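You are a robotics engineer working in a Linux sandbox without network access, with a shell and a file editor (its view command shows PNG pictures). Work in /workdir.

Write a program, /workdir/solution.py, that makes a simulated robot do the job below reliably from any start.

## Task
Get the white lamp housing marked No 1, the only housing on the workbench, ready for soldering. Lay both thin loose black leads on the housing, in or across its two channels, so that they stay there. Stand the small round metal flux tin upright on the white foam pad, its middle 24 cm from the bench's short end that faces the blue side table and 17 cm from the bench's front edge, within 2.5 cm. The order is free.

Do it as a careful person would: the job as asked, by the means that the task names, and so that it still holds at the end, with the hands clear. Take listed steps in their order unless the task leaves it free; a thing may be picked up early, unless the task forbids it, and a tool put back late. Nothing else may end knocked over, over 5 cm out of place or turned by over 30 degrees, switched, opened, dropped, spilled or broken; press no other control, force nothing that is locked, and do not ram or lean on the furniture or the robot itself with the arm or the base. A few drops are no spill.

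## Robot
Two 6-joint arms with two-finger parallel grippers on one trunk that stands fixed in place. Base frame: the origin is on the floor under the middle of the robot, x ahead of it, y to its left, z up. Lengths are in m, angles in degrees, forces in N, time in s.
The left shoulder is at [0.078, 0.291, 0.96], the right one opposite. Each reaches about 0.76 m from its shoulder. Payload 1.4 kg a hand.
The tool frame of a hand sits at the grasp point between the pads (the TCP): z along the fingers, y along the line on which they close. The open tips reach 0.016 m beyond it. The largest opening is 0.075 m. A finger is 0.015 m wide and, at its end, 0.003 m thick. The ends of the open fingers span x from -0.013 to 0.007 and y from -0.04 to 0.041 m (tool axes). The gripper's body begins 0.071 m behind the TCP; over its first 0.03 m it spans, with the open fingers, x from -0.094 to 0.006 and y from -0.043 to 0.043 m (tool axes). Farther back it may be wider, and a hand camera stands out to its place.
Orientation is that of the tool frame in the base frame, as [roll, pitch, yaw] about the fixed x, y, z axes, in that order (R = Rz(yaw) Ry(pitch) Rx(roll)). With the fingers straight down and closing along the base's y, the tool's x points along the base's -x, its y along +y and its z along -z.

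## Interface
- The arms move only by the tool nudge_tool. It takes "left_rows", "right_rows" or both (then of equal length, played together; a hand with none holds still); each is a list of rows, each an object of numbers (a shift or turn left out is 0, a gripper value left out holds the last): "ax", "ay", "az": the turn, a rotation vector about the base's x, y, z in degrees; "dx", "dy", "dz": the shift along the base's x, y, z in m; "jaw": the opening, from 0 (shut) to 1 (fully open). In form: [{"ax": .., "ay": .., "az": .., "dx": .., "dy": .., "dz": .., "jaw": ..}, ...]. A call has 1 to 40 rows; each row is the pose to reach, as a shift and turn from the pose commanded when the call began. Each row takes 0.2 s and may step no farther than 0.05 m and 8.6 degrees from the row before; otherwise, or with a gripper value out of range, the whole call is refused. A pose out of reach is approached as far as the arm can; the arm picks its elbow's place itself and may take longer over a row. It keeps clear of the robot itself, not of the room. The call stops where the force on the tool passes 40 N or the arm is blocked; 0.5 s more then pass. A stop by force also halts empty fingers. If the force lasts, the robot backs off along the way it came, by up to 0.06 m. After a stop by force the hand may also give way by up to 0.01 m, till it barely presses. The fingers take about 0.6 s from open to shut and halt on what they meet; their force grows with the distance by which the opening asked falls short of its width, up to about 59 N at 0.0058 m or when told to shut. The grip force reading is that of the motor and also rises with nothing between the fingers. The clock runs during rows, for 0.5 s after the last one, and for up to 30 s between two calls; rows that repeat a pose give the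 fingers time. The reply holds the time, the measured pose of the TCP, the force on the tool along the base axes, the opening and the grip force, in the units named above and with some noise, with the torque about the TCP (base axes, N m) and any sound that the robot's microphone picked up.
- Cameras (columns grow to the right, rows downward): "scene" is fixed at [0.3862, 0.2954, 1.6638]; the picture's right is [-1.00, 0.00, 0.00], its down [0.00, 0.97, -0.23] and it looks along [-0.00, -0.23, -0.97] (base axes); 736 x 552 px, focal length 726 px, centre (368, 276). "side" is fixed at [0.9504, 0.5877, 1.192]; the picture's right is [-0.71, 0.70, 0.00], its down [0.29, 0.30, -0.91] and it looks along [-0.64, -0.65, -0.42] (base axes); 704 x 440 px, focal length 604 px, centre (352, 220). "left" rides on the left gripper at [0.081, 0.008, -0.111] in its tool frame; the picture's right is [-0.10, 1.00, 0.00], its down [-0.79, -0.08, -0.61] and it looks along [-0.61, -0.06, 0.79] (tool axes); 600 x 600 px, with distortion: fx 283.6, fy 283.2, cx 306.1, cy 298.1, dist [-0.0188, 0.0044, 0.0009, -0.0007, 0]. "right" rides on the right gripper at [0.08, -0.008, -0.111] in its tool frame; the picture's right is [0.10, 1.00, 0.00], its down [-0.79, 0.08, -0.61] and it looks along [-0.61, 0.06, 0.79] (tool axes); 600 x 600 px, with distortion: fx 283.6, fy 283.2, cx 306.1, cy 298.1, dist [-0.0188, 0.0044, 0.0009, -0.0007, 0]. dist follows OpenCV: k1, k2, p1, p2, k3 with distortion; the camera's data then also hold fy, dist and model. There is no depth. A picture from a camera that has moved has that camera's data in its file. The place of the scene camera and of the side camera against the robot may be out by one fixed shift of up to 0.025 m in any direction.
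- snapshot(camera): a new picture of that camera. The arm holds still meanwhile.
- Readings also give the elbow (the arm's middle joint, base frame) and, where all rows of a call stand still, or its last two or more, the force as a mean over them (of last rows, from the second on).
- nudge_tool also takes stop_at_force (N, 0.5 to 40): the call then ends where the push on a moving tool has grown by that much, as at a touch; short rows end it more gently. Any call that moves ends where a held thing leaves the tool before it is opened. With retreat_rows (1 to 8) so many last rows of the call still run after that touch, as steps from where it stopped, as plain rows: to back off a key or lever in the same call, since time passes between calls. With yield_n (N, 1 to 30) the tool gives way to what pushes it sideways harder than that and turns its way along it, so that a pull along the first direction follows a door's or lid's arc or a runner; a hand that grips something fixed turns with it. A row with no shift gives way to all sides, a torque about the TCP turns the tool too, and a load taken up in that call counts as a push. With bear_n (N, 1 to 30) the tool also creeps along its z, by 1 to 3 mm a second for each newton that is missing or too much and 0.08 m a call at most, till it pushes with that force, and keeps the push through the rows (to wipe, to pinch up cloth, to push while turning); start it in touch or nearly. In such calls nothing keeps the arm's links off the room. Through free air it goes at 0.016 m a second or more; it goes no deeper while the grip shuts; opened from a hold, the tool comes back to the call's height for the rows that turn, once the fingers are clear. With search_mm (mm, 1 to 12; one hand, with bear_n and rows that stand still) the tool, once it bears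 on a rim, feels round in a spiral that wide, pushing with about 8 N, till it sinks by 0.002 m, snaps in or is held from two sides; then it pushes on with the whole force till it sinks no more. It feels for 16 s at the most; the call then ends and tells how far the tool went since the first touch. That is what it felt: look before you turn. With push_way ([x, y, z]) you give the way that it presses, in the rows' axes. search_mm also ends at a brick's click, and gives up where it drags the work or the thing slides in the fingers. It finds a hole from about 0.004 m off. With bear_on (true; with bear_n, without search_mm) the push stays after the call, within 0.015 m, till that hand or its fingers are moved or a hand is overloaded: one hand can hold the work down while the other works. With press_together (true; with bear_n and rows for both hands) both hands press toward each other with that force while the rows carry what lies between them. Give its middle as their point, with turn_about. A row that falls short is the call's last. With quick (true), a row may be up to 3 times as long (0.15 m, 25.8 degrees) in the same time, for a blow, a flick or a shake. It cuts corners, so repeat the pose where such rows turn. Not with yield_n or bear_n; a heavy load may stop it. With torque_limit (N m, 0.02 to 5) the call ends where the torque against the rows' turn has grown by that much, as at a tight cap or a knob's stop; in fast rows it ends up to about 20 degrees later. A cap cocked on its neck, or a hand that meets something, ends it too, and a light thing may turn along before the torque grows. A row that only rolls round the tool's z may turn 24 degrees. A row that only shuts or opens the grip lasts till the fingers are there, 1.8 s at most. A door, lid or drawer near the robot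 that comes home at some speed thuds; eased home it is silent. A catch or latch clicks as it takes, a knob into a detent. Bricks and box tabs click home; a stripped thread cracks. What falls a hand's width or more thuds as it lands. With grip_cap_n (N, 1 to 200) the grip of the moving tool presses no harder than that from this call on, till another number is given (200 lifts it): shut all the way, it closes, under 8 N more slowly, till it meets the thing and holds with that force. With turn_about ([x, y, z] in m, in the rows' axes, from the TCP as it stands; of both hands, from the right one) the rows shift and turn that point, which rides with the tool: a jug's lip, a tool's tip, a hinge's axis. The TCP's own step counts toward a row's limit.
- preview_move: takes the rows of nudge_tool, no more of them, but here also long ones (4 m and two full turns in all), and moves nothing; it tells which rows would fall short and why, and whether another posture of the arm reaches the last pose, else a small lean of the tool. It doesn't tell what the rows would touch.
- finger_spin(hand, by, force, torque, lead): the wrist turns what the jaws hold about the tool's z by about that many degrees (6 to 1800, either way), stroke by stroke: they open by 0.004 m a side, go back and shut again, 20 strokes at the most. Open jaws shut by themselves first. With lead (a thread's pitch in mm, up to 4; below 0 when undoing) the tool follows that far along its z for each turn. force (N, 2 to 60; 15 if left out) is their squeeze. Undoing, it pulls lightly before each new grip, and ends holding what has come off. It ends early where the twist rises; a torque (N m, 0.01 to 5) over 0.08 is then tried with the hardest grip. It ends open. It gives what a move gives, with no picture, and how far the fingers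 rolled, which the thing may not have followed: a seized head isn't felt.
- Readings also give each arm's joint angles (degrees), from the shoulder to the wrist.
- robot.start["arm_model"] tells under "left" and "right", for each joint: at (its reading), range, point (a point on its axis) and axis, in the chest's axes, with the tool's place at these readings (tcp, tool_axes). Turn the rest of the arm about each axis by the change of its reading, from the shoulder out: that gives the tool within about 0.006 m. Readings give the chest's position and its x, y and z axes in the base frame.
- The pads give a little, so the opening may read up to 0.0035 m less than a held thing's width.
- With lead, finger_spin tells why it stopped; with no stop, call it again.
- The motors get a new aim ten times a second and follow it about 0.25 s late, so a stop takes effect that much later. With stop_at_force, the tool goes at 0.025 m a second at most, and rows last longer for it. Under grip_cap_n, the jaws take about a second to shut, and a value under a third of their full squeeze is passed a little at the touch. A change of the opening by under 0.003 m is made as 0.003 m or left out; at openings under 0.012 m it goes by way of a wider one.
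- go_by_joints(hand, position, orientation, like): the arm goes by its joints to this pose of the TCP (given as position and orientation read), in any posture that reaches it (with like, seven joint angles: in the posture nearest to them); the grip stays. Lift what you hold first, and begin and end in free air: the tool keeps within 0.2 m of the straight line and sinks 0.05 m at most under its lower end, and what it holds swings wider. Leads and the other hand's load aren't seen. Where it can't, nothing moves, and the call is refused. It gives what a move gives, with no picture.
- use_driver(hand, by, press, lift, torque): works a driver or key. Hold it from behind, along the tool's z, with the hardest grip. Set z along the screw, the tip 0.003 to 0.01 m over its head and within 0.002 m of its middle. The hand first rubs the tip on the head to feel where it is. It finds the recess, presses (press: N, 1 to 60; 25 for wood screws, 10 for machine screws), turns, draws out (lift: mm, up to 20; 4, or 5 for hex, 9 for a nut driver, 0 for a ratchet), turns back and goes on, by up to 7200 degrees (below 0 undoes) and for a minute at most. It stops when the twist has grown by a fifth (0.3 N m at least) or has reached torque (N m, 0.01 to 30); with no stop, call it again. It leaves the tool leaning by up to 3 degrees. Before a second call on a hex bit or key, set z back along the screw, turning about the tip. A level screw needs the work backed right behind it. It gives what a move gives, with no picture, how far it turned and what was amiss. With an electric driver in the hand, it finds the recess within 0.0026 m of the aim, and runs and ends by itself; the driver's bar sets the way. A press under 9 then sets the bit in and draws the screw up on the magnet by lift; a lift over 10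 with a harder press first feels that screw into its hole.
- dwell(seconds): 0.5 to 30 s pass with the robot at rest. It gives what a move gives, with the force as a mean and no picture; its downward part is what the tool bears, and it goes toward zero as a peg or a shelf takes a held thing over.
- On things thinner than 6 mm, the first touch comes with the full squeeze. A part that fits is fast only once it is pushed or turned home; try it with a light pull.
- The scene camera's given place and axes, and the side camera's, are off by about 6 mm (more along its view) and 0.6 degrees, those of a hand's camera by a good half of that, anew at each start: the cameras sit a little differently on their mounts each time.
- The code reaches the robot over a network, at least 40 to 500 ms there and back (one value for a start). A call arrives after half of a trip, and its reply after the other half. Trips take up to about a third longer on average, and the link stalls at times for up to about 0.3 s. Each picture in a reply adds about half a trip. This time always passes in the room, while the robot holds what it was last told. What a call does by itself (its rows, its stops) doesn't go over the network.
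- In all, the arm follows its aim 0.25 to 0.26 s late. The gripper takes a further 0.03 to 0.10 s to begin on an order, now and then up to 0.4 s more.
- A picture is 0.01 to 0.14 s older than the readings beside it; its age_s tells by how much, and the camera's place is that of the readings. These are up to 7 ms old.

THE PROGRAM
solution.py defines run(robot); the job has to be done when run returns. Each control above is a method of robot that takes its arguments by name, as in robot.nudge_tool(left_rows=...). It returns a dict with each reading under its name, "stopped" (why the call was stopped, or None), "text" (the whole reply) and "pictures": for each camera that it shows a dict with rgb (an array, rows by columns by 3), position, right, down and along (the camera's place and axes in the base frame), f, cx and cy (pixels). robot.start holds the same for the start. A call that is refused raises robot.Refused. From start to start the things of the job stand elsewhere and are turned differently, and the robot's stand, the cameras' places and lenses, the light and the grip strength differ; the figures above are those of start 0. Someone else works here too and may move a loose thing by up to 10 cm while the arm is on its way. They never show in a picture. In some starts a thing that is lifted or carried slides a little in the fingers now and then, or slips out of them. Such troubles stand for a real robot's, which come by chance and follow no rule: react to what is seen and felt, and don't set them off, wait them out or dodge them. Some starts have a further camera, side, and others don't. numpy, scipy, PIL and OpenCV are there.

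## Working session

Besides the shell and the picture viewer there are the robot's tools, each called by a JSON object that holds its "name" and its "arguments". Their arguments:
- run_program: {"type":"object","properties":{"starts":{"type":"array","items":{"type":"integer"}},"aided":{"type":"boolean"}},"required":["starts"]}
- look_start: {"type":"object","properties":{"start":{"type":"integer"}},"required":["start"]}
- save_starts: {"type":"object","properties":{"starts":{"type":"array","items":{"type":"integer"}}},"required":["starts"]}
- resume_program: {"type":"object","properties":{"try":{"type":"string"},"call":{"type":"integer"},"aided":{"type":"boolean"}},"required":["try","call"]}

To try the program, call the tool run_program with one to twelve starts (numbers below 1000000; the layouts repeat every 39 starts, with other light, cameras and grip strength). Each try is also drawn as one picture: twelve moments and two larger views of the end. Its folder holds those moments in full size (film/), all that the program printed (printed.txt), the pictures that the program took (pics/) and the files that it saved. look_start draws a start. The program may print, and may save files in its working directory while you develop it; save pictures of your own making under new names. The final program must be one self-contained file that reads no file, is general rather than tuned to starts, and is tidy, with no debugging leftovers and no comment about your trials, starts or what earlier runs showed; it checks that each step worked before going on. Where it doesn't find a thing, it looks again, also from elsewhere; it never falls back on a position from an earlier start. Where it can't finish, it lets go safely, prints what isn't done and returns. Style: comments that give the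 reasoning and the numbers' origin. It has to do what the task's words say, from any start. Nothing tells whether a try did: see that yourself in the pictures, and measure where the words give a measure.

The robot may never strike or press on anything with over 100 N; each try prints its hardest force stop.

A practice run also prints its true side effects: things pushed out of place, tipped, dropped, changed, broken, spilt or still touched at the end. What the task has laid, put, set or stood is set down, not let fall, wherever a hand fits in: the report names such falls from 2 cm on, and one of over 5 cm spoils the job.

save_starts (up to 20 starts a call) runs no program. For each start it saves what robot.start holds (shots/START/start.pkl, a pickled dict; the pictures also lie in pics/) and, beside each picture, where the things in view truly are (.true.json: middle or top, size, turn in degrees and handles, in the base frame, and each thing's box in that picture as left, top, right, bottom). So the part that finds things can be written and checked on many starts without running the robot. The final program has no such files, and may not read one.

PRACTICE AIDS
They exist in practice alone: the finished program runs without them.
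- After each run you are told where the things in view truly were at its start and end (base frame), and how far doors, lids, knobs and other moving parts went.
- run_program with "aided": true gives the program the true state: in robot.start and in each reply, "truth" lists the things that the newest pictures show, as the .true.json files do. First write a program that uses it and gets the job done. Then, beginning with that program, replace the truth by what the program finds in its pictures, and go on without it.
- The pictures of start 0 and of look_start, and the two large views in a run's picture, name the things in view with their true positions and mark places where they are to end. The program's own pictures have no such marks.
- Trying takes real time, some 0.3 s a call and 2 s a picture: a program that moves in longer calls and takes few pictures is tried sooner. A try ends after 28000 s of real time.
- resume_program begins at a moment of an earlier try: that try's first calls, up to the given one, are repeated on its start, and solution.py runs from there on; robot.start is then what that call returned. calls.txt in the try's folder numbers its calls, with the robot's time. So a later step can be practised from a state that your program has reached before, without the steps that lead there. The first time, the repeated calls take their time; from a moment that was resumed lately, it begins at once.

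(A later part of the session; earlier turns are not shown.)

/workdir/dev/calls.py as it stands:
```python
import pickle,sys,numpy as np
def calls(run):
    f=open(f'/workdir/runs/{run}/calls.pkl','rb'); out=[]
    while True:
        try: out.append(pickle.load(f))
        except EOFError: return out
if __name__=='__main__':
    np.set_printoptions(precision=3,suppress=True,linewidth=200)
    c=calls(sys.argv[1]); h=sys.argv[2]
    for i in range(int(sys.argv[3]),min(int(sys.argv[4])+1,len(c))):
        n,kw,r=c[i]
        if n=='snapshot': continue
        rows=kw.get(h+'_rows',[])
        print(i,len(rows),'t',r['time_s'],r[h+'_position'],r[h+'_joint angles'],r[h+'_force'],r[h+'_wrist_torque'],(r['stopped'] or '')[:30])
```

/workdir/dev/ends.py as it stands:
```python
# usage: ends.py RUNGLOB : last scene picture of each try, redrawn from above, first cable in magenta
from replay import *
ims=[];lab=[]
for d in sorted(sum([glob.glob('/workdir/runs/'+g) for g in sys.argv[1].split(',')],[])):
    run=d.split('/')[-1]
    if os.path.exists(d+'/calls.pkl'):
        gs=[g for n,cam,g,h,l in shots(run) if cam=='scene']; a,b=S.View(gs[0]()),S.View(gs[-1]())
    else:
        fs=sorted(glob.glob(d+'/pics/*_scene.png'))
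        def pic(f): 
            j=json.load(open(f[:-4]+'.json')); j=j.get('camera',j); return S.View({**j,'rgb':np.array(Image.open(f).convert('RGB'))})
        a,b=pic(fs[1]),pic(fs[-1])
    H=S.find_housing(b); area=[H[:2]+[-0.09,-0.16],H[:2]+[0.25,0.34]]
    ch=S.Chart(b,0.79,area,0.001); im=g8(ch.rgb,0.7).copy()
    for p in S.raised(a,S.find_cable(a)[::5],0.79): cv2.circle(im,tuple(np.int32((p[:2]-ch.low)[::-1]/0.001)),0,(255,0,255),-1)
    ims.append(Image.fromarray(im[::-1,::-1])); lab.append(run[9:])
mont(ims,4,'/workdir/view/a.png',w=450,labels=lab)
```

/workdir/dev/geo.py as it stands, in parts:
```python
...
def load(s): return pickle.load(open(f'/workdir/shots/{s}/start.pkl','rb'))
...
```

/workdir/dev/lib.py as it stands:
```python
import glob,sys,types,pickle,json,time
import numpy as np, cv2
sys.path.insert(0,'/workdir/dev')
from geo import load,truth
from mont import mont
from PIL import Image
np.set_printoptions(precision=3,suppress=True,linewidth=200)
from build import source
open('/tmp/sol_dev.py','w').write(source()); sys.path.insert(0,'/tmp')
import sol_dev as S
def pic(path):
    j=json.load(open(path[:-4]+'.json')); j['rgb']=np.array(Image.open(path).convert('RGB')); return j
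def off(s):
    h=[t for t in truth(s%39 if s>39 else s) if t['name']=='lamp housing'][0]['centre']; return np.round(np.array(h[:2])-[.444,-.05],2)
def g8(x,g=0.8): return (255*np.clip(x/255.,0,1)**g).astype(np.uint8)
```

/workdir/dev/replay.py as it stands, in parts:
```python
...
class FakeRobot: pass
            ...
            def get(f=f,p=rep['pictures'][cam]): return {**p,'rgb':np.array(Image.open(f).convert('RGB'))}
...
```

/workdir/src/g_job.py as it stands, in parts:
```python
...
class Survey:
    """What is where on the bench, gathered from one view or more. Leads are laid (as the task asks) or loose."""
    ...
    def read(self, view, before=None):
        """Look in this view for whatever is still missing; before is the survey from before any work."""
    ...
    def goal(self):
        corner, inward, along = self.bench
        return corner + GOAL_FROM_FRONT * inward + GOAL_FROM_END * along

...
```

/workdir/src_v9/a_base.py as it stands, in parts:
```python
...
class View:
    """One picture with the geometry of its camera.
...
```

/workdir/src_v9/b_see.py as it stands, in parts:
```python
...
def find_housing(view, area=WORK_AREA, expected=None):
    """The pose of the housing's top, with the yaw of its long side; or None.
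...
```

{"name": "run_program", "arguments": {"starts": [360,361,362,363,364,365,366,367,368,369,370,371], "aided": false}}

```text
start 360: the program ran to its end; ended at 261 s after 148 calls; force stops 0; side effects: none; picture: runs/036_start360/film.png
truly, at the start (base frame, m): connector lead middle [0.596, 0.143, 0.766], turned -146.0 degrees; lamp housing middle [0.494, 0.0, 0.786], turned -88.0 degrees; connector lead middle [0.584, 0.189, 0.764], turned 9.0 degrees; flux tin middle [0.632, -0.059, 0.783], turned -70.0 degrees; white foam pad top [0.61, 0.26, 0.762], turned -90.0 degrees; led strip middle [0.493, -0.18, 0.761], turned -90.0 degrees; led strip middle [0.502, -0.21, 0.763], turned 94.0 degrees; led strip middle [0.511, -0.211, 0.764], turned -88.0 degrees; led strip middle [0.528, -0.172, 0.762], turned -91.0 degrees; led strip middle [0.537, -0.167, 0.766], turned -90.0 degrees; led strip middle [0.528, -0.198, 0.766], turned -90.0 degrees; led strip middle [0.542, -0.146, 0.761], turned 87.0 degrees; led strip middle [0.553, -0.171, 0.763], turned 89.0 degrees; led strip middle [0.566, -0.169, 0.761], turned -90.0 degrees; led strip middle [0.568, -0.181, 0.765], turned 106.0 degrees; led strip middle [0.576, -0.166, 0.763], turned -92.0 degrees
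truly, at the end (base frame, m): connector lead middle [0.487, -0.012, 0.812], turned -144.0 degrees; lamp housing middle [0.495, 0.003, 0.786], turned -86.0 degrees; connector lead middle [0.493, 0.012, 0.809], turned -2.0 degrees; flux tin middle [0.614, 0.205, 0.773], turned -90.0 degrees; white foam pad top [0.61, 0.26, 0.762], turned -90.0 degrees; board offcut middle [0.499, -0.401, 0.761], turned 173.0 degrees; board offcut middle [0.522, -0.419, 0.761], turned -96.0 degrees; board offcut middle [0.531, -0.437, 0.761], turned -124.0 degrees; tip thermometer middle [0.555, -0.695, 0.775], turned -90.0 degrees; led strip panel middle [0.586, -0.536, 0.761], turned -95.0 degrees; board offcut middle [0.523, -0.323, 0.761], turned -176.0 degrees
truly, parts that move: wire stripper handle turns from 38 (shut) to 0 (open) degrees: -0 at the start, -0 to -0 on the way, -0 at the end; housing carton front flap turns from 0 (shut) to 130 (open) degrees: -0 at the start, -0 to -0 on the way, -0 at the end
Setback: the thing slipped from the fingers
Setback: it isn't clear where the lead is held
Done: both leads lie on the housing and the tin stands at its place.

start 361: the program ran to its end; ended at 161 s after 82 calls; force stops 0; side effects: none; picture: runs/036_start361/film.png
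truly, at the start (base frame, m): connector lead middle [0.525, 0.118, 0.767], turned 91.0 degrees; lamp housing middle [0.494, -0.1, 0.786], turned -88.0 degrees; connector lead middle [0.604, 0.199, 0.764], turned -80.0 degrees; flux tin middle [0.632, -0.159, 0.783], turned -70.0 degrees; white foam pad top [0.61, 0.16, 0.762], turned -90.0 degrees; led strip middle [0.493, -0.28, 0.761], turned -90.0 degrees; led strip middle [0.528, -0.272, 0.762], turned -91.0 degrees; led strip middle [0.542, -0.246, 0.761], turned 87.0 degrees; led strip middle [0.537, -0.267, 0.766], turned -90.0 degrees; led strip middle [0.502, -0.31, 0.763], turned 94.0 degrees; led strip middle [0.511, -0.311, 0.764], turned -88.0 degrees; led strip middle [0.528, -0.298, 0.766], turned -90.0 degrees; led strip middle [0.552, -0.272, 0.763], turned 89.0 degrees; led strip middle [0.566, -0.269, 0.761], turned -90.0 degrees; led strip middle [0.568, -0.281, 0.765], turned 106.0 degrees; led strip middle [0.576, -0.266, 0.763], turned -92.0 degrees
truly, at the end (base frame, m): connector lead middle [0.473, -0.076, 0.807], turned 23.0 degrees; lamp housing middle [0.494, -0.1, 0.786], turned -88.0 degrees; connector lead middle [0.495, -0.139, 0.81], turned -19.0 degrees; flux tin middle [0.614, 0.112, 0.773], turned -88.0 degrees; white foam pad top [0.61, 0.16, 0.762], turned -90.0 degrees; board offcut middle [0.499, -0.501, 0.761], turned 173.0 degrees; insulation scrap middle [0.501, -0.474, 0.761], turned -144.0 degrees; insulation scrap middle [0.495, -0.43, 0.761], turned -178.0 degrees; board offcut middle [0.522, -0.519, 0.761], turned -96.0 degrees; board offcut middle [0.531, -0.537, 0.761], turned -124.0 degrees; insulation scrap middle [0.516, -0.417, 0.761], turned -170.0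 degrees; insulation scrap middle [0.542, -0.488, 0.761], turned -122.0 degrees; board offcut middle [0.523, -0.423, 0.761], turned -176.0 degrees; insulation scrap middle [0.509, -0.388, 0.761], turned -107.0 degrees; wire stripper handle middle [0.547, -0.439, 0.765], turned to -0.0 degrees (shut 38.0, open 0.0); led strip middle [0.502, -0.31, 0.763], turned 94.0 degrees
truly, parts that move: wire stripper handle turns from 38 (shut) to 0 (open) degrees: -0 at the start, -0 to -0 on the way, -0 at the end; housing carton front flap turns from 0 (shut) to 130 (open) degrees: -0 at the start, -0 to -0 on the way, -0 at the end
Done: both leads lie on the housing and the tin stands at its place.

start 362: the program ran to its end; ended at 167 s after 78 calls; force stops 0; side effects: none; picture: runs/036_start362/film.png
truly, at the start (base frame, m): connector lead middle [0.524, 0.074, 0.767], turned -150.0 degrees; lamp housing middle [0.444, -0.05, 0.786], turned -88.0 degrees; connector lead middle [0.506, 0.225, 0.764], turned 74.0 degrees; flux tin middle [0.582, -0.109, 0.783], turned -70.0 degrees; white foam pad top [0.56, 0.21, 0.762], turned -90.0 degrees; led strip middle [0.443, -0.23, 0.761], turned -90.0 degrees; led strip middle [0.478, -0.222, 0.762], turned -91.0 degrees; led strip middle [0.487, -0.217, 0.766], turned -90.0 degrees; led strip middle [0.492, -0.196, 0.761], turned 87.0 degrees; led strip middle [0.452, -0.26, 0.763], turned 94.0 degrees; led strip middle [0.461, -0.261, 0.764], turned -88.0 degrees; led strip middle [0.478, -0.248, 0.766], turned -90.0 degrees; led strip middle [0.503, -0.222, 0.763], turned 89.0 degrees; led strip middle [0.516, -0.219, 0.761], turned -90.0 degrees; led strip middle [0.518, -0.231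, 0.765], turned 106.0 degrees; led strip middle [0.526, -0.216, 0.763], turned -92.0 degrees
truly, at the end (base frame, m): connector lead middle [0.436, -0.003, 0.815], turned -136.0 degrees; lamp housing middle [0.444, -0.05, 0.786], turned -88.0 degrees; connector lead middle [0.443, -0.078, 0.809], turned -4.0 degrees; flux tin middle [0.565, 0.169, 0.773], turned -71.0 degrees; white foam pad top [0.56, 0.21, 0.762], turned -90.0 degrees; board offcut middle [0.449, -0.451, 0.761], turned 173.0 degrees; board offcut middle [0.472, -0.469, 0.761], turned -96.0 degrees; board offcut middle [0.481, -0.487, 0.761], turned -124.0 degrees; board offcut middle [0.473, -0.373, 0.761], turned -176.0 degrees; wire stripper handle middle [0.497, -0.389, 0.765], turned to -0.0 degrees (shut 38.0, open 0.0); insulation scrap middle [0.459, -0.338, 0.761], turned -107.0 degrees; led strip panel middle [0.536, -0.586, 0.761], turned -95.0 degrees; insulation scrap middle [0.478, -0.346, 0.761], turned -70.0 degrees; tip thermometer middle [0.505, -0.745, 0.775], turned -90.0 degrees; insulation scrap middle [0.508, -0.354, 0.761], turned -39.0 degrees; led strip middle [0.452, -0.26, 0.763], turned 94.0 degrees
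truly, parts that move: wire stripper handle turns from 38 (shut) to 0 (open) degrees: -0 at the start, -0 to -0 on the way, -0 at the end; housing carton front flap turns from 0 (shut) to 130 (open) degrees: -0 at the start, -0 to -0 on the way, -0 at the end
Done: both leads lie on the housing and the tin stands at its place.

start 363: the program ran to its end; ended at 146 s after 81 calls; force stops 0; side effects: none; picture: runs/036_start363/film.png
truly, at the start (base frame, m): connector lead middle [0.497, 0.137, 0.766], turned -145.0 degrees; lamp housing middle [0.394, 0.0, 0.786], turned -88.0 degrees; connector lead middle [0.483, 0.237, 0.764], turned -74.0 degrees; flux tin middle [0.532, -0.059, 0.783], turned -70.0 degrees; white foam pad top [0.51, 0.26, 0.762], turned -90.0 degrees; led strip middle [0.393, -0.18, 0.761], turned -90.0 degrees; led strip middle [0.428, -0.172, 0.762], turned -91.0 degrees; led strip middle [0.442, -0.146, 0.761], turned 87.0 degrees; led strip middle [0.437, -0.167, 0.766], turned -90.0 degrees; led strip middle [0.402, -0.21, 0.763], turned 94.0 degrees; led strip middle [0.411, -0.211, 0.764], turned -88.0 degrees; led strip middle [0.428, -0.198, 0.766], turned -90.0 degrees; led strip middle [0.453, -0.172, 0.763], turned 89.0 degrees; led strip middle [0.466, -0.169, 0.761], turned -90.0 degrees; led strip middle [0.468, -0.181, 0.765], turned 106.0 degrees; led strip middle [0.476, -0.166, 0.763], turned -92.0 degrees
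truly, at the end (base frame, m): connector lead middle [0.382, -0.026, 0.814], turned -160.0 degrees; lamp housing middle [0.394, 0.0, 0.786], turned -88.0 degrees; connector lead middle [0.393, 0.013, 0.809], turned 2.0 degrees; flux tin middle [0.515, 0.208, 0.773], turned -74.0 degrees; white foam pad top [0.51, 0.26, 0.762], turned -90.0 degrees; board offcut middle [0.399, -0.401, 0.761], turned 173.0 degrees; board offcut middle [0.431, -0.437, 0.761], turned -124.0 degrees; board offcut middle [0.422, -0.419, 0.761], turned -96.0 degrees; insulation scrap middle [0.442, -0.388, 0.761], turned -122.0 degrees; led strip panel middle [0.486, -0.536, 0.761], turned -95.0 degrees; tip thermometer middle [0.455, -0.695, 0.775], turned -90.0 degrees; board offcut middle [0.423, -0.323, 0.761], turned -176.0 degrees; wire stripper handle middle [0.447, -0.339, 0.765], turned to -0.0 degrees (shut 38.0, open 0.0); insulation scrap middle [0.424, -0.303, 0.761], turned -92.0 degrees; insulation scrap middle [0.409, -0.288, 0.761], turned -107.0 degrees; insulation scrap middle [0.428, -0.296, 0.761], turned -70.0 degrees
truly, parts that move: wire stripper handle turns from 38 (shut) to 0 (open) degrees: -0 at the start, -0 to -0 on the way, -0 at the end; housing carton front flap turns from 0 (shut) to 130 (open) degrees: -0 at the start, -0 to -0 on the way, -0 at the end
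Done: both leads lie on the housing and the tin stands at its place.

start 364: the program ran to its end; ended at 160 s after 82 calls; force stops 0; side effects: none; picture: runs/036_start364/film.png
truly, at the start (base frame, m): connector lead middle [0.54, 0.079, 0.767], turned -152.0 degrees; lamp housing middle [0.444, -0.05, 0.786], turned -88.0 degrees; connector lead middle [0.573, 0.18, 0.764], turned -137.0 degrees; flux tin middle [0.582, -0.109, 0.783], turned -70.0 degrees; white foam pad top [0.56, 0.21, 0.762], turned -90.0 degrees; led strip middle [0.443, -0.23, 0.761], turned -90.0 degrees; led strip middle [0.478, -0.222, 0.762], turned -91.0 degrees; led strip middle [0.452, -0.26, 0.763], turned 94.0 degrees; led strip middle [0.487, -0.217, 0.766], turned -90.0 degrees; led strip middle [0.492, -0.196, 0.761], turned 87.0 degrees; led strip middle [0.461, -0.261, 0.764], turned -88.0 degrees; led strip middle [0.478, -0.248, 0.766], turned -90.0 degrees; soldering iron plug middle [0.459, 0.2, 0.665], turned -90.0 degrees; led strip middle [0.503, -0.222, 0.763], turned 89.0 degrees; soldering iron switch middle [0.459, 0.1, 0.669], turned to 11.0 degrees (shut -11.0, open 11.0); led strip middle [0.516, -0.219, 0.761], turned -90.0 degrees
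truly, at the end (base frame, m): connector lead middle [0.436, -0.066, 0.814], turned -157.0 degrees; lamp housing middle [0.444, -0.05, 0.786], turned -88.0 degrees; connector lead middle [0.441, -0.021, 0.81], turned -171.0 degrees; flux tin middle [0.56, 0.166, 0.773], turned -77.0 degrees; white foam pad top [0.56, 0.21, 0.762], turned -90.0 degrees; board offcut middle [0.449, -0.451, 0.761], turned 173.0 degrees; board offcut middle [0.472, -0.469, 0.761], turned -96.0 degrees; board offcut middle [0.481, -0.487, 0.761], turned -124.0 degrees; board offcut middle [0.473, -0.373, 0.761], turned -176.0 degrees; wire stripper handle middle [0.497, -0.389, 0.765], turned to -0.0 degrees (shut 38.0, open 0.0); insulation scrap middle [0.459, -0.338, 0.761], turned -107.0 degrees; led strip panel middle [0.536, -0.586, 0.761], turned -95.0 degrees; insulation scrap middle [0.474, -0.353, 0.761], turned -92.0 degrees; insulation scrap middle [0.478, -0.346, 0.761], turned -70.0 degrees; tip thermometer middle [0.505, -0.745, 0.775], turned -90.0 degrees; insulation scrap middle [0.508, -0.354, 0.761], turned -39.0 degrees
truly, parts that move: soldering iron switch turns from -11 (shut) to 11 (open) degrees: 11 at the start, 11 to 11 on the way, 11 at the end; wire stripper handle turns from 38 (shut) to 0 (open) degrees: -0 at the start, -0 to -0 on the way, -0 at the end; housing carton front flap turns from 0 (shut) to 130 (open) degrees: -0 at the start, -0 to -0 on the way, -0 at the end
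Done: both leads lie on the housing and the tin stands at its place.

start 365: the program ran to its end; ended at 196 s after 100 calls; force stops 0; side effects: none; picture: runs/036_start365/film.png
truly, at the start (base frame, m): connector lead middle [0.585, 0.147, 0.767], turned 35.0 degrees; lamp housing middle [0.494, -0.05, 0.786], turned -88.0 degrees; connector lead middle [0.541, 0.254, 0.764], turned 165.0 degrees; flux tin middle [0.632, -0.109, 0.783], turned -70.0 degrees; white foam pad top [0.61, 0.21, 0.762], turned -90.0 degrees; led strip middle [0.493, -0.23, 0.761], turned -90.0 degrees; led strip middle [0.502, -0.26, 0.763], turned 94.0 degrees; led strip middle [0.528, -0.222, 0.762], turned -91.0 degrees; led strip middle [0.511, -0.261, 0.764], turned -88.0 degrees; led strip middle [0.537, -0.217, 0.766], turned -90.0 degrees; led strip middle [0.542, -0.196, 0.761], turned 87.0 degrees; led strip middle [0.528, -0.248, 0.766], turned -90.0 degrees; led strip middle [0.553, -0.222, 0.763], turned 89.0 degrees; led strip middle [0.566, -0.219, 0.761], turned -90.0 degrees; led strip middle [0.568, -0.231, 0.765], turned 106.0 degrees; led strip middle [0.576, -0.216, 0.763], turned -92.0 degrees
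truly, at the end (base frame, m): connector lead middle [0.484, -0.026, 0.809], turned 36.0 degrees; lamp housing middle [0.494, -0.05, 0.786], turned -88.0 degrees; connector lead middle [0.502, -0.056, 0.811], turned -167.0 degrees; flux tin middle [0.612, 0.155, 0.773], turned -86.0 degrees; white foam pad top [0.61, 0.21, 0.762], turned -90.0 degrees; board offcut middle [0.499, -0.451, 0.761], turned 173.0 degrees; board offcut middle [0.522, -0.469, 0.761], turned -96.0 degrees; board offcut middle [0.531, -0.487, 0.761], turned -124.0 degrees; board offcut middle [0.523, -0.373, 0.761], turned -176.0 degrees; insulation scrap middle [0.509, -0.338, 0.761], turned -107.0 degrees; wire stripper handle middle [0.547, -0.389, 0.765], turned to -0.0 degrees (shut 38.0, open 0.0); insulation scrap middle [0.524, -0.353, 0.761], turned -92.0 degrees; insulation scrap middle [0.528, -0.346, 0.761], turned -70.0 degrees; led strip panel middle [0.586, -0.586, 0.761], turned -95.0 degrees
truly, parts that move: wire stripper handle turns from 38 (shut) to 0 (open) degrees: -0 at the start, -0 to -0 on the way, -0 at the end; housing carton front flap turns from 0 (shut) to 130 (open) degrees: -0 at the start, -0 to -0 on the way, -0 at the end
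Done: both leads lie on the housing and the tin stands at its place.

start 366: the program ran to its end; ended at 263 s after 117 calls; force stops 0; side effects: none; picture: runs/036_start366/film.png
truly, at the start (base frame, m): connector lead middle [0.53, 0.199, 0.767], turned -57.0 degrees; lamp housing middle [0.494, 0.0, 0.786], turned -88.0 degrees; connector lead middle [0.695, 0.222, 0.764], turned 44.0 degrees; flux tin middle [0.632, -0.059, 0.783], turned -70.0 degrees; white foam pad top [0.61, 0.26, 0.762], turned -90.0 degrees; led strip middle [0.493, -0.18, 0.761], turned -90.0 degrees; led strip middle [0.502, -0.21, 0.763], turned 94.0 degrees; led strip middle [0.528, -0.172, 0.762], turned -91.0 degrees; led strip middle [0.511, -0.211, 0.764], turned -88.0 degrees; led strip middle [0.537, -0.167, 0.766], turned -90.0 degrees; led strip middle [0.528, -0.198, 0.766], turned -90.0 degrees; led strip middle [0.542, -0.146, 0.761], turned 87.0 degrees; led strip middle [0.553, -0.171, 0.763], turned 89.0 degrees; led strip middle [0.566, -0.169, 0.761], turned -90.0 degrees; led strip middle [0.568, -0.181, 0.765], turned 106.0 degrees; led strip middle [0.576, -0.166, 0.763], turned -92.0 degrees
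truly, at the end (base frame, m): connector lead middle [0.48, 0.018, 0.814], turned -155.0 degrees; lamp housing middle [0.494, 0.0, 0.786], turned -88.0 degrees; connector lead middle [0.506, -0.03, 0.811], turned -2.0 degrees; flux tin middle [0.611, 0.208, 0.773], turned -87.0 degrees; white foam pad top [0.61, 0.26, 0.762], turned -90.0 degrees; board offcut middle [0.499, -0.401, 0.761], turned 173.0 degrees; board offcut middle [0.522, -0.419, 0.761], turned -96.0 degrees; board offcut middle [0.531, -0.437, 0.761], turned -124.0 degrees; tip thermometer middle [0.555, -0.695, 0.775], turned -90.0 degrees; led strip panel middle [0.586, -0.536, 0.761], turned -95.0 degrees; board offcut middle [0.523, -0.323, 0.761], turned -176.0 degrees
truly, parts that move: housing carton front flap turns from 0 (shut) to 130 (open) degrees: -0 at the start, -0 to -0 on the way, -0 at the end
Setback: the fingers didn't close on a lead
Done: both leads lie on the housing and the tin stands at its place.

start 367: the program ran to its end; ended at 191 s after 104 calls; force stops 0; side effects: none; picture: runs/036_start367/film.png
truly, at the start (base frame, m): connector lead middle [0.545, 0.078, 0.767], turned -1.0 degrees; lamp housing middle [0.494, -0.05, 0.786], turned -88.0 degrees; connector lead middle [0.543, 0.143, 0.764], turned 19.0 degrees; flux tin middle [0.632, -0.109, 0.783], turned -70.0 degrees; white foam pad top [0.61, 0.21, 0.762], turned -90.0 degrees; led strip middle [0.493, -0.23, 0.761], turned -90.0 degrees; led strip middle [0.502, -0.26, 0.763], turned 94.0 degrees; led strip middle [0.528, -0.222, 0.762], turned -91.0 degrees; led strip middle [0.511, -0.261, 0.764], turned -88.0 degrees; led strip middle [0.537, -0.217, 0.766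], turned -90.0 degrees; led strip middle [0.528, -0.248, 0.766], turned -90.0 degrees; led strip middle [0.542, -0.196, 0.761], turned 87.0 degrees; led strip middle [0.553, -0.222, 0.763], turned 89.0 degrees; led strip middle [0.566, -0.219, 0.761], turned -90.0 degrees; led strip middle [0.568, -0.231, 0.765], turned 106.0 degrees; led strip middle [0.576, -0.216, 0.763], turned -92.0 degrees
truly, at the end (base frame, m): connector lead middle [0.494, -0.031, 0.81], turned 31.0 degrees; lamp housing middle [0.495, -0.052, 0.786], turned -88.0 degrees; connector lead middle [0.501, -0.085, 0.811], turned -12.0 degrees; flux tin middle [0.62, 0.162, 0.773], turned -34.0 degrees; white foam pad top [0.61, 0.21, 0.762], turned -90.0 degrees; board offcut middle [0.499, -0.451, 0.761], turned 173.0 degrees; board offcut middle [0.522, -0.469, 0.761], turned -96.0 degrees; board offcut middle [0.531, -0.487, 0.761], turned -124.0 degrees; board offcut middle [0.523, -0.373, 0.761], turned -176.0 degrees; insulation scrap middle [0.509, -0.338, 0.761], turned -107.0 degrees; wire stripper handle middle [0.547, -0.389, 0.765], turned to -0.0 degrees (shut 38.0, open 0.0); insulation scrap middle [0.524, -0.353, 0.761], turned -92.0 degrees; insulation scrap middle [0.528, -0.346, 0.761], turned -70.0 degrees; led strip panel middle [0.586, -0.586, 0.761], turned -95.0 degrees
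truly, parts that move: wire stripper handle turns from 38 (shut) to 0 (open) degrees: -0 at the start, -0 to -0 on the way, -0 at the end; soldering iron switch turns from -11 (shut) to 11 (open) degrees: 11 at the start, 11 to 11 on the way, 11 at the end; housing carton front flap turns from 0 (shut) to 130 (open) degrees: -0 at the start, -0 to -0 on the way, -0 at the end
Done: both leads lie on the housing and the tin stands at its place.

start 368: the program ran to its end; ended at 237 s after 134 calls; force stops 0; side effects: none; picture: runs/036_start368/film.png
truly, at the start (base frame, m): connector lead middle [0.527, 0.128, 0.767], turned 148.0 degrees; lamp housing middle [0.444, -0.05, 0.786], turned -88.0 degrees; connector lead middle [0.638, 0.155, 0.769], turned 105.0 degrees; flux tin middle [0.582, -0.109, 0.783], turned -70.0 degrees; white foam pad top [0.56, 0.21, 0.762], turned -90.0 degrees; led strip middle [0.443, -0.23, 0.761], turned -90.0 degrees; led strip middle [0.478, -0.222, 0.762], turned -91.0 degrees; led strip middle [0.487, -0.217, 0.766], turned -90.0 degrees; led strip middle [0.492, -0.196, 0.761], turned 87.0 degrees; led strip middle [0.452, -0.26, 0.763], turned 94.0 degrees; led strip middle [0.461, -0.261, 0.764], turned -88.0 degrees; led strip middle [0.478, -0.248, 0.766], turned -90.0 degrees; led strip middle [0.503, -0.222, 0.763], turned 89.0 degrees; led strip middle [0.516, -0.219, 0.761], turned -90.0 degrees; led strip middle [0.518, -0.231, 0.765], turned 106.0 degrees; led strip middle [0.526, -0.216, 0.763], turned -92.0 degrees
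truly, at the end (base frame, m): connector lead middle [0.43, -0.026, 0.814], turned -148.0 degrees; lamp housing middle [0.444, -0.051, 0.786], turned -88.0 degrees; connector lead middle [0.447, -0.06, 0.811], turned -172.0 degrees; flux tin middle [0.566, 0.161, 0.773], turned -72.0 degrees; white foam pad top [0.56, 0.21, 0.762], turned -90.0 degrees; board offcut middle [0.449, -0.451, 0.761], turned 173.0 degrees; board offcut middle [0.472, -0.469, 0.761], turned -96.0 degrees; board offcut middle [0.481, -0.487, 0.761], turned -124.0 degrees; board offcut middle [0.473, -0.373, 0.761], turned -176.0 degrees; wire stripper handle middle [0.497, -0.389, 0.765], turned to -0.0 degrees (shut 38.0, open 0.0); insulation scrap middle [0.459, -0.338, 0.761], turned -107.0 degrees; insulation scrap middle [0.478, -0.346, 0.761], turned -70.0 degrees; led strip panel middle [0.536, -0.586, 0.761], turned -95.0 degrees; tip thermometer middle [0.505, -0.745, 0.775], turned -90.0 degrees; led strip middle [0.452, -0.26, 0.763], turned 94.0 degrees; led strip middle [0.461, -0.261, 0.764], turned -88.0 degrees
truly, parts that move: wire stripper handle turns from 38 (shut) to 0 (open) degrees: -0 at the start, -0 to -0 on the way, -0 at the end; soldering iron switch turns from -11 (shut) to 11 (open) degrees: 11 at the start, 11 to 11 on the way, 11 at the end
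Setback: it isn't clear where the lead is held
Done: both leads lie on the housing and the tin stands at its place.

start 369: the program ran to its end; ended at 146 s after 80 calls; force stops 0; side effects: none; picture: runs/036_start369/film.png
truly, at the start (base frame, m): connector lead middle [0.551, 0.096, 0.767], turned 20.0 degrees; lamp housing middle [0.444, -0.05, 0.786], turned -88.0 degrees; connector lead middle [0.539, 0.205, 0.764], turned 125.0 degrees; flux tin middle [0.582, -0.109, 0.783], turned -70.0 degrees; white foam pad top [0.56, 0.21, 0.762], turned -90.0 degrees; led strip middle [0.443, -0.23, 0.761], turned -90.0 degrees; led strip middle [0.478, -0.222, 0.762], turned -91.0 degrees; led strip middle [0.452, -0.26, 0.763], turned 94.0 degrees; led strip middle [0.487, -0.217, 0.766], turned -90.0 degrees; led strip middle [0.492, -0.196, 0.761], turned 87.0 degrees; led strip middle [0.461, -0.261, 0.764], turned -88.0 degrees; led strip middle [0.478, -0.248, 0.766], turned -90.0 degrees; led strip middle [0.503, -0.222, 0.763], turned 89.0 degrees; led strip middle [0.516, -0.219, 0.761], turned -90.0 degrees; led strip middle [0.518, -0.231, 0.765], turned 106.0 degrees; led strip middle [0.526, -0.216, 0.763], turned -92.0 degrees
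truly, at the end (base frame, m): connector lead middle [0.436, -0.031, 0.809], turned 31.0 degrees; lamp housing middle [0.444, -0.05, 0.786], turned -88.0 degrees; connector lead middle [0.443, -0.06, 0.81], turned -170.0 degrees; flux tin middle [0.565, 0.153, 0.773], turned -78.0 degrees; white foam pad top [0.56, 0.21, 0.762], turned -90.0 degrees; board offcut middle [0.449, -0.451, 0.761], turned 173.0 degrees; board offcut middle [0.472, -0.469, 0.761], turned -96.0 degrees; board offcut middle [0.481, -0.487, 0.761], turned -124.0 degrees; board offcut middle [0.473, -0.373, 0.761], turned -176.0 degrees; wire stripper handle middle [0.497, -0.389, 0.765], turned to -0.0 degrees (shut 38.0, open 0.0); insulation scrap middle [0.459, -0.338, 0.761], turned -107.0 degrees; led strip panel middle [0.536, -0.586, 0.761], turned -95.0 degrees; insulation scrap middle [0.478, -0.346, 0.761], turned -70.0 degrees; tip thermometer middle [0.505, -0.745, 0.775], turned -90.0 degrees; led strip middle [0.452, -0.26, 0.763], turned 94.0 degrees; led strip middle [0.461, -0.261, 0.764], turned -88.0 degrees
truly, parts that move: wire stripper handle turns from 38 (shut) to 0 (open) degrees: -0 at the start, -0 to -0 on the way, -0 at the end; housing carton front flap turns from 0 (shut) to 130 (open) degrees: -0 at the start, -0 to -0 on the way, -0 at the end
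Done: both leads lie on the housing and the tin stands at its place.

start 370: the program ran to its end; ended at 159 s after 83 calls; force stops 0; side effects: none; picture: runs/036_start370/film.png
truly, at the start (base frame, m): connector lead middle [0.447, 0.258, 0.767], turned -18.0 degrees; lamp housing middle [0.394, 0.0, 0.786], turned -88.0 degrees; connector lead middle [0.505, 0.165, 0.764], turned -175.0 degrees; flux tin middle [0.532, -0.059, 0.783], turned -70.0 degrees; white foam pad top [0.51, 0.26, 0.762], turned -90.0 degrees; led strip middle [0.393, -0.18, 0.761], turned -90.0 degrees; led strip middle [0.442, -0.146, 0.761], turned 87.0 degrees; led strip middle [0.428, -0.172, 0.762], turned -91.0 degrees; led strip middle [0.437, -0.167, 0.766], turned -90.0 degrees; led strip middle [0.402, -0.21, 0.763], turned 94.0 degrees; led strip middle [0.411, -0.211, 0.764], turned -88.0 degrees; led strip middle [0.428, -0.198, 0.766], turned -90.0 degrees; led strip middle [0.453, -0.172, 0.763], turned 89.0 degrees; led strip middle [0.466, -0.169, 0.761], turned -90.0 degrees; led strip middle [0.476, -0.166, 0.763], turned -92.0 degrees; led strip middle [0.468, -0.181, 0.765], turned 106.0 degrees
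truly, at the end (base frame, m): connector lead middle [0.386, 0.023, 0.81], turned 31.0 degrees; lamp housing middle [0.394, 0.0, 0.786], turned -88.0 degrees; connector lead middle [0.389, -0.008, 0.81], turned -170.0 degrees; flux tin middle [0.513, 0.221, 0.773], turned -74.0 degrees; white foam pad top [0.51, 0.26, 0.762], turned -90.0 degrees; board offcut middle [0.399, -0.401, 0.761], turned 173.0 degrees; board offcut middle [0.431, -0.437, 0.761], turned -124.0 degrees; board offcut middle [0.422, -0.419, 0.761], turned -96.0 degrees; tip thermometer middle [0.455, -0.695, 0.775], turned -90.0 degrees; led strip panel middle [0.486, -0.536, 0.761], turned -95.0 degrees; insulation scrap middle [0.442, -0.388, 0.761], turned -122.0 degrees; insulation scrap middle [0.395, -0.33, 0.761], turned -178.0 degrees; insulation scrap middle [0.416, -0.317, 0.761], turned -170.0 degrees; board offcut middle [0.423, -0.323, 0.761], turned -176.0 degrees; wire stripper handle middle [0.447, -0.339, 0.765], turned to -0.0 degrees (shut 38.0, open 0.0); insulation scrap middle [0.432, -0.312, 0.761], turned -83.0 degrees
truly, parts that move: wire stripper handle turns from 38 (shut) to 0 (open) degrees: -0 at the start, -0 to -0 on the way, -0 at the end
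Done: both leads lie on the housing and the tin stands at its place.

start 371: the program ran to its end; ended at 164 s after 85 calls; force stops 0; side effects: none; picture: runs/036_start371/film.png
truly, at the start (base frame, m): connector lead middle [0.549, 0.185, 0.767], turned -167.0 degrees; lamp housing middle [0.444, 0.0, 0.786], turned -88.0 degrees; connector lead middle [0.539, 0.286, 0.764], turned -163.0 degrees; flux tin middle [0.582, -0.059, 0.783], turned -70.0 degrees; white foam pad top [0.56, 0.26, 0.762], turned -90.0 degrees; led strip middle [0.443, -0.18, 0.761], turned -90.0 degrees; led strip middle [0.452, -0.21, 0.763], turned 94.0 degrees; led strip middle [0.478, -0.172, 0.762], turned -91.0 degrees; led strip middle [0.487, -0.167, 0.766], turned -90.0 degrees; led strip middle [0.461, -0.211, 0.764], turned -88.0 degrees; led strip middle [0.492, -0.146, 0.761], turned 87.0 degrees; led strip middle [0.478, -0.198, 0.766], turned -90.0 degrees; soldering iron plug middle [0.459, 0.25, 0.665], turned -90.0 degrees; led strip middle [0.503, -0.172, 0.763], turned 89.0 degrees; soldering iron switch middle [0.459, 0.15, 0.669], turned to 11.0 degrees (shut -11.0, open 11.0); led strip middle [0.516, -0.169, 0.761], turned -90.0 degrees
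truly, at the end (base frame, m): connector lead middle [0.431, -0.02, 0.811], turned -155.0 degrees; lamp housing middle [0.444, 0.0, 0.786], turned -88.0 degrees; connector lead middle [0.442, 0.03, 0.81], turned -172.0 degrees; flux tin middle [0.569, 0.214, 0.773], turned -72.0 degrees; white foam pad top [0.56, 0.26, 0.762], turned -90.0 degrees; board offcut middle [0.449, -0.401, 0.761], turned 173.0 degrees; board offcut middle [0.472, -0.419, 0.761], turned -96.0 degrees; board offcut middle [0.481, -0.437, 0.761], turned -124.0 degrees; tip thermometer middle [0.505, -0.695, 0.775], turned -90.0 degrees; led strip panel middle [0.536, -0.536, 0.761], turned -95.0 degrees; insulation scrap middle [0.492, -0.388, 0.761], turned -122.0 degrees; insulation scrap middle [0.466, -0.317, 0.761], turned -170.0 degrees; board offcut middle [0.473, -0.323, 0.761], turned -176.0 degrees; wire stripper handle middle [0.497, -0.339, 0.765], turned to -0.0 degrees (shut 38.0, open 0.0); insulation scrap middle [0.482, -0.312, 0.761], turned -83.0 degrees; insulation scrap middle [0.474, -0.303, 0.761], turned -92.0 degrees
truly, parts that move: soldering iron switch turns from -11 (shut) to 11 (open) degrees: 11 at the start, 11 to 11 on the way, 11 at the end; wire stripper handle turns from 38 (shut) to 0 (open) degrees: -0 at the start, -0 to -0 on the way, -0 at the end; housing carton front flap turns from 0 (shut) to 130 (open) degrees: -0 at the start, -0 to -0 on the way, -0 at the end
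Done: both leads lie on the housing and the tin stands at its place.
```

```bash
cd /workdir; cp solution.py /tmp/final_036.py; cd dev; python3 ends.py '036_*'; python3 - <<'E'
import numpy as np
pad={360:(.61,.26),361:(.61,.16),362:(.56,.21),363:(.51,.26),364:(.56,.21),365:(.61,.21),366:(.61,.26),367:(.61,.21),368:(.56,.21),369:(.56,.21),370:(.51,.26),371:(.56,.26)}
tin={360:(.614,.205),361:(.614,.112),362:(.565,.169),363:(.515,.208),364:(.56,.166),365:(.612,.155),366:(.611,.208),367:(.62,.162),368:(.566,.161),369:(.565,.153),370:(.513,.221),371:(.569,.214)}
for k in pad: print(k, np.round(1000*(np.array(tin[k])-pad[k]-[.004,-.044])), round(1000*np.linalg.norm(np.array(tin[k])-pad[k]-[.004,-.044])))
E
```

```text
360 [  0. -11.] 11
361 [ 0. -4.] 4
362 [1. 3.] 3
363 [ 1. -8.] 8
364 [-4.  0.] 4
365 [ -2. -11.] 11
366 [-3. -8.] 9
367 [ 6. -4.] 7
368 [ 2. -5.] 5
369 [  1. -13.] 13
370 [-1.  5.] 5
371 [ 5. -2.] 5
```

View /workdir/view/a.png

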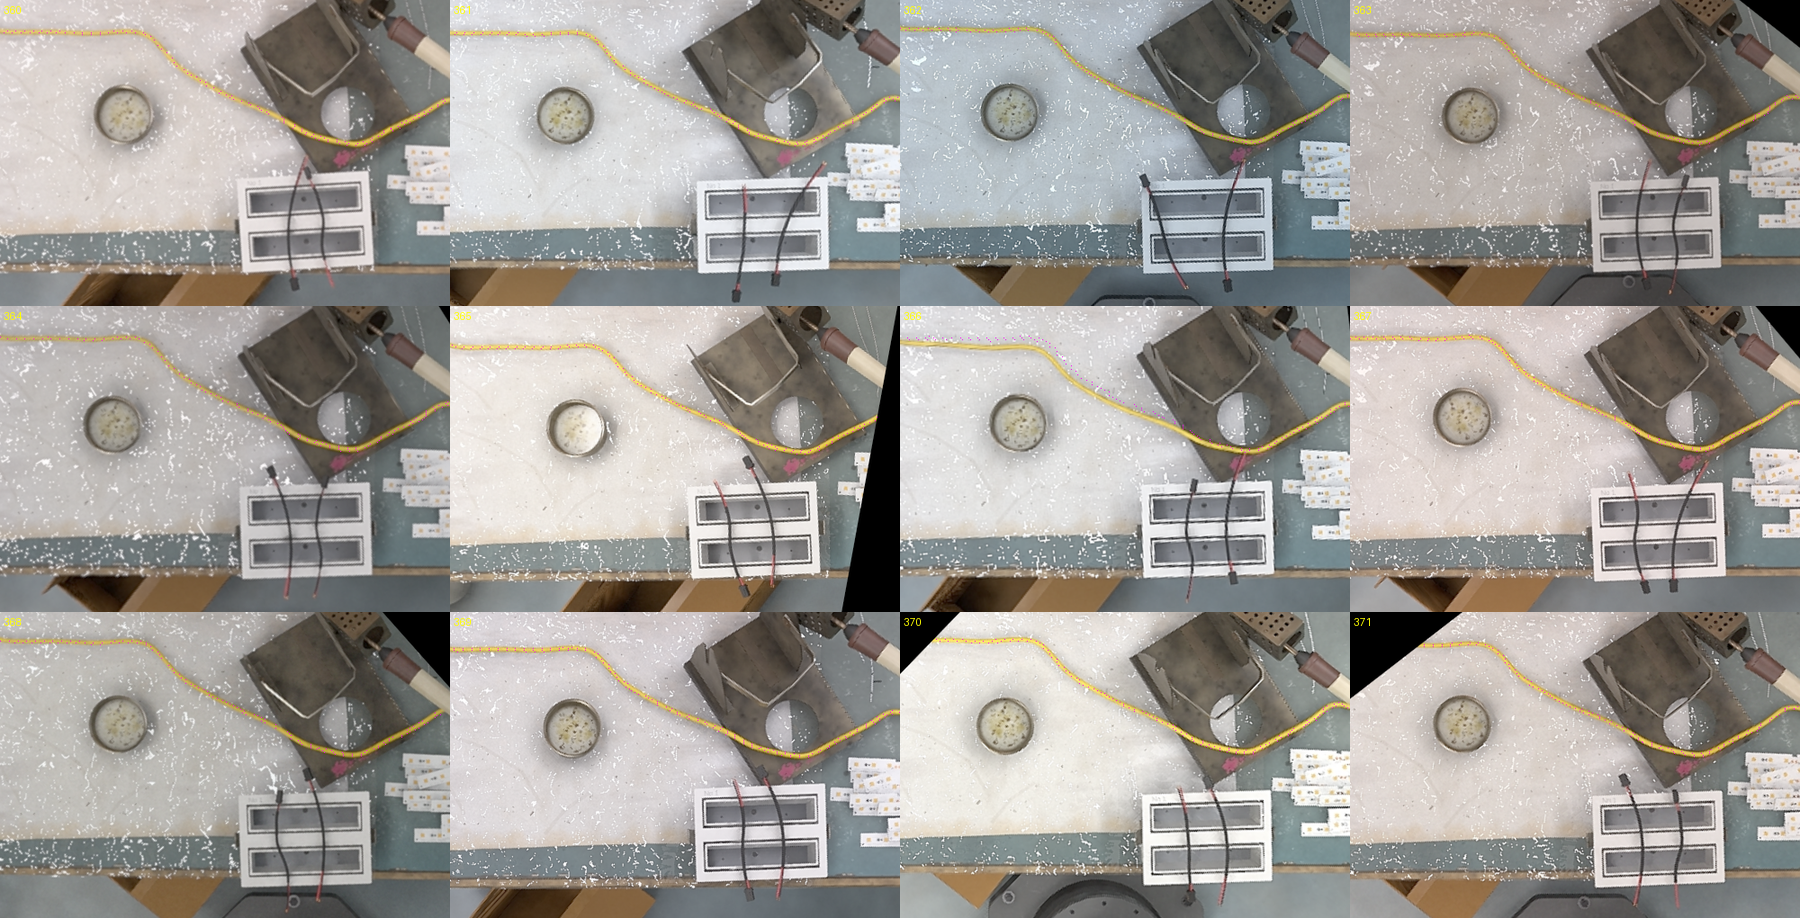

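View /workdir/runs/036_start360/film.png

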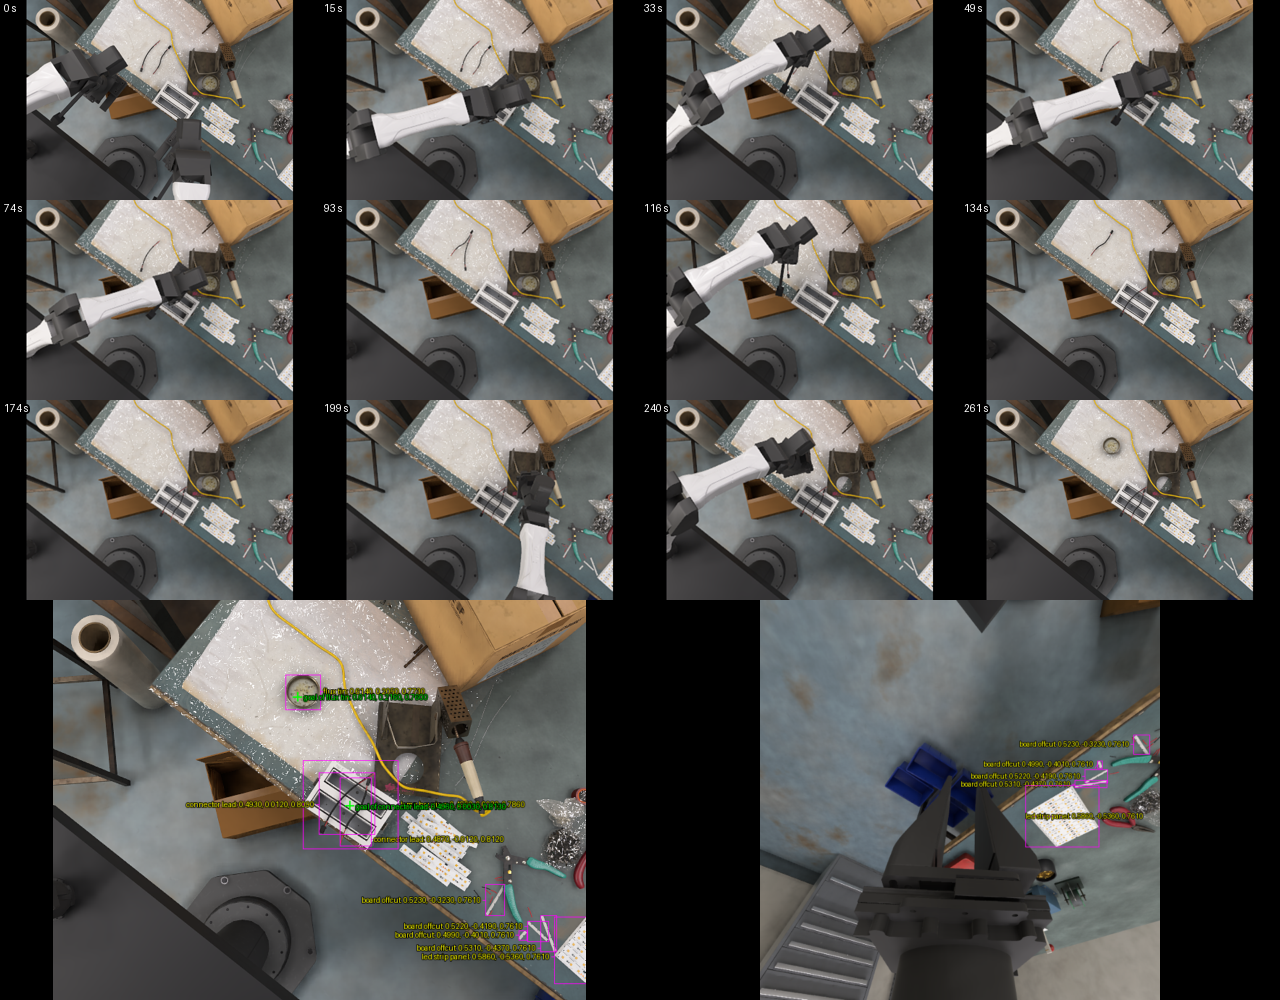

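```bash
cd /workdir/dev; cat > _t.py <<'E'
from replay import *
pad={360:(.61,.26),361:(.61,.16),362:(.56,.21),363:(.51,.26),364:(.56,.21),365:(.61,.21),366:(.61,.26),367:(.61,.21),368:(.56,.21),369:(.56,.21),370:(.51,.26),371:(.56,.26)}
tin={360:(.614,.205),361:(.614,.112),362:(.565,.169),363:(.515,.208),364:(.56,.166),365:(.612,.155),366:(.611,.208),367:(.62,.162),368:(.566,.161),369:(.565,.153),370:(.513,.221),371:(.569,.214)}
def P(f):
    j=json.load(open(f[:-4]+'.json')); j=j.get('camera',j); return {**j,'rgb':np.array(Image.open(f).convert('RGB'))}
for k in pad:
    fs=sorted(glob.glob(f'/workdir/runs/036_start{k}/pics/*_scene.png'))
    H=S.find_housing(S.View(P(fs[1]))); sh=np.array([0,0,S.HOUSING_Z-H[2]])
    a=S.Survey(); a.read(S.View(P(fs[3]),sh)); b=S.Survey(a.bench); b.read(S.View(P(fs[-1]),sh),a)
    true=np.array(tin[k])-pad[k]-[.004,-.044]; seen=b.tin[:2]-b.goal()
    print(k,'true',np.round(1000*true),'seen',np.round(1000*seen),'survey error',np.round(1000*(true-seen)),'dz',np.round(1000*sh[2]))
E
python3 _t.py
```

```text
360 true [  0. -11.] seen [ 4. -7.] survey error [-4. -4.] dz -7.0
361 true [ 0. -4.] seen [ 3. -1.] survey error [-3. -3.] dz -2.0
362 true [1. 3.] seen [4. 5.] survey error [-3. -2.] dz 0.0
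363 true [ 1. -8.] seen [ 4. -6.] survey error [-3. -2.] dz 17.0
364 true [-4.  0.] seen [-1.  2.] survey error [-3. -2.] dz 4.0
365 true [ -2. -11.] seen [ 2. -8.] survey error [-4. -3.] dz 9.0
366 true [-3. -8.] seen [ 0. -3.] survey error [-3. -5.] dz -3.0
367 true [ 6. -4.] seen [ 9. -2.] survey error [-3. -2.] dz -11.0
368 true [ 2. -5.] seen [ 5. -3.] survey error [-3. -2.] dz 0.0
369 true [  1. -13.] seen [ 4. -6.] survey error [-3. -7.] dz -7.0
370 true [-1.  5.] seen [1. 3.] survey error [-2.  2.] dz 13.0
371 true [ 5. -2.] seen [ 7. -1.] survey error [-2. -1.] dz 4.0
```

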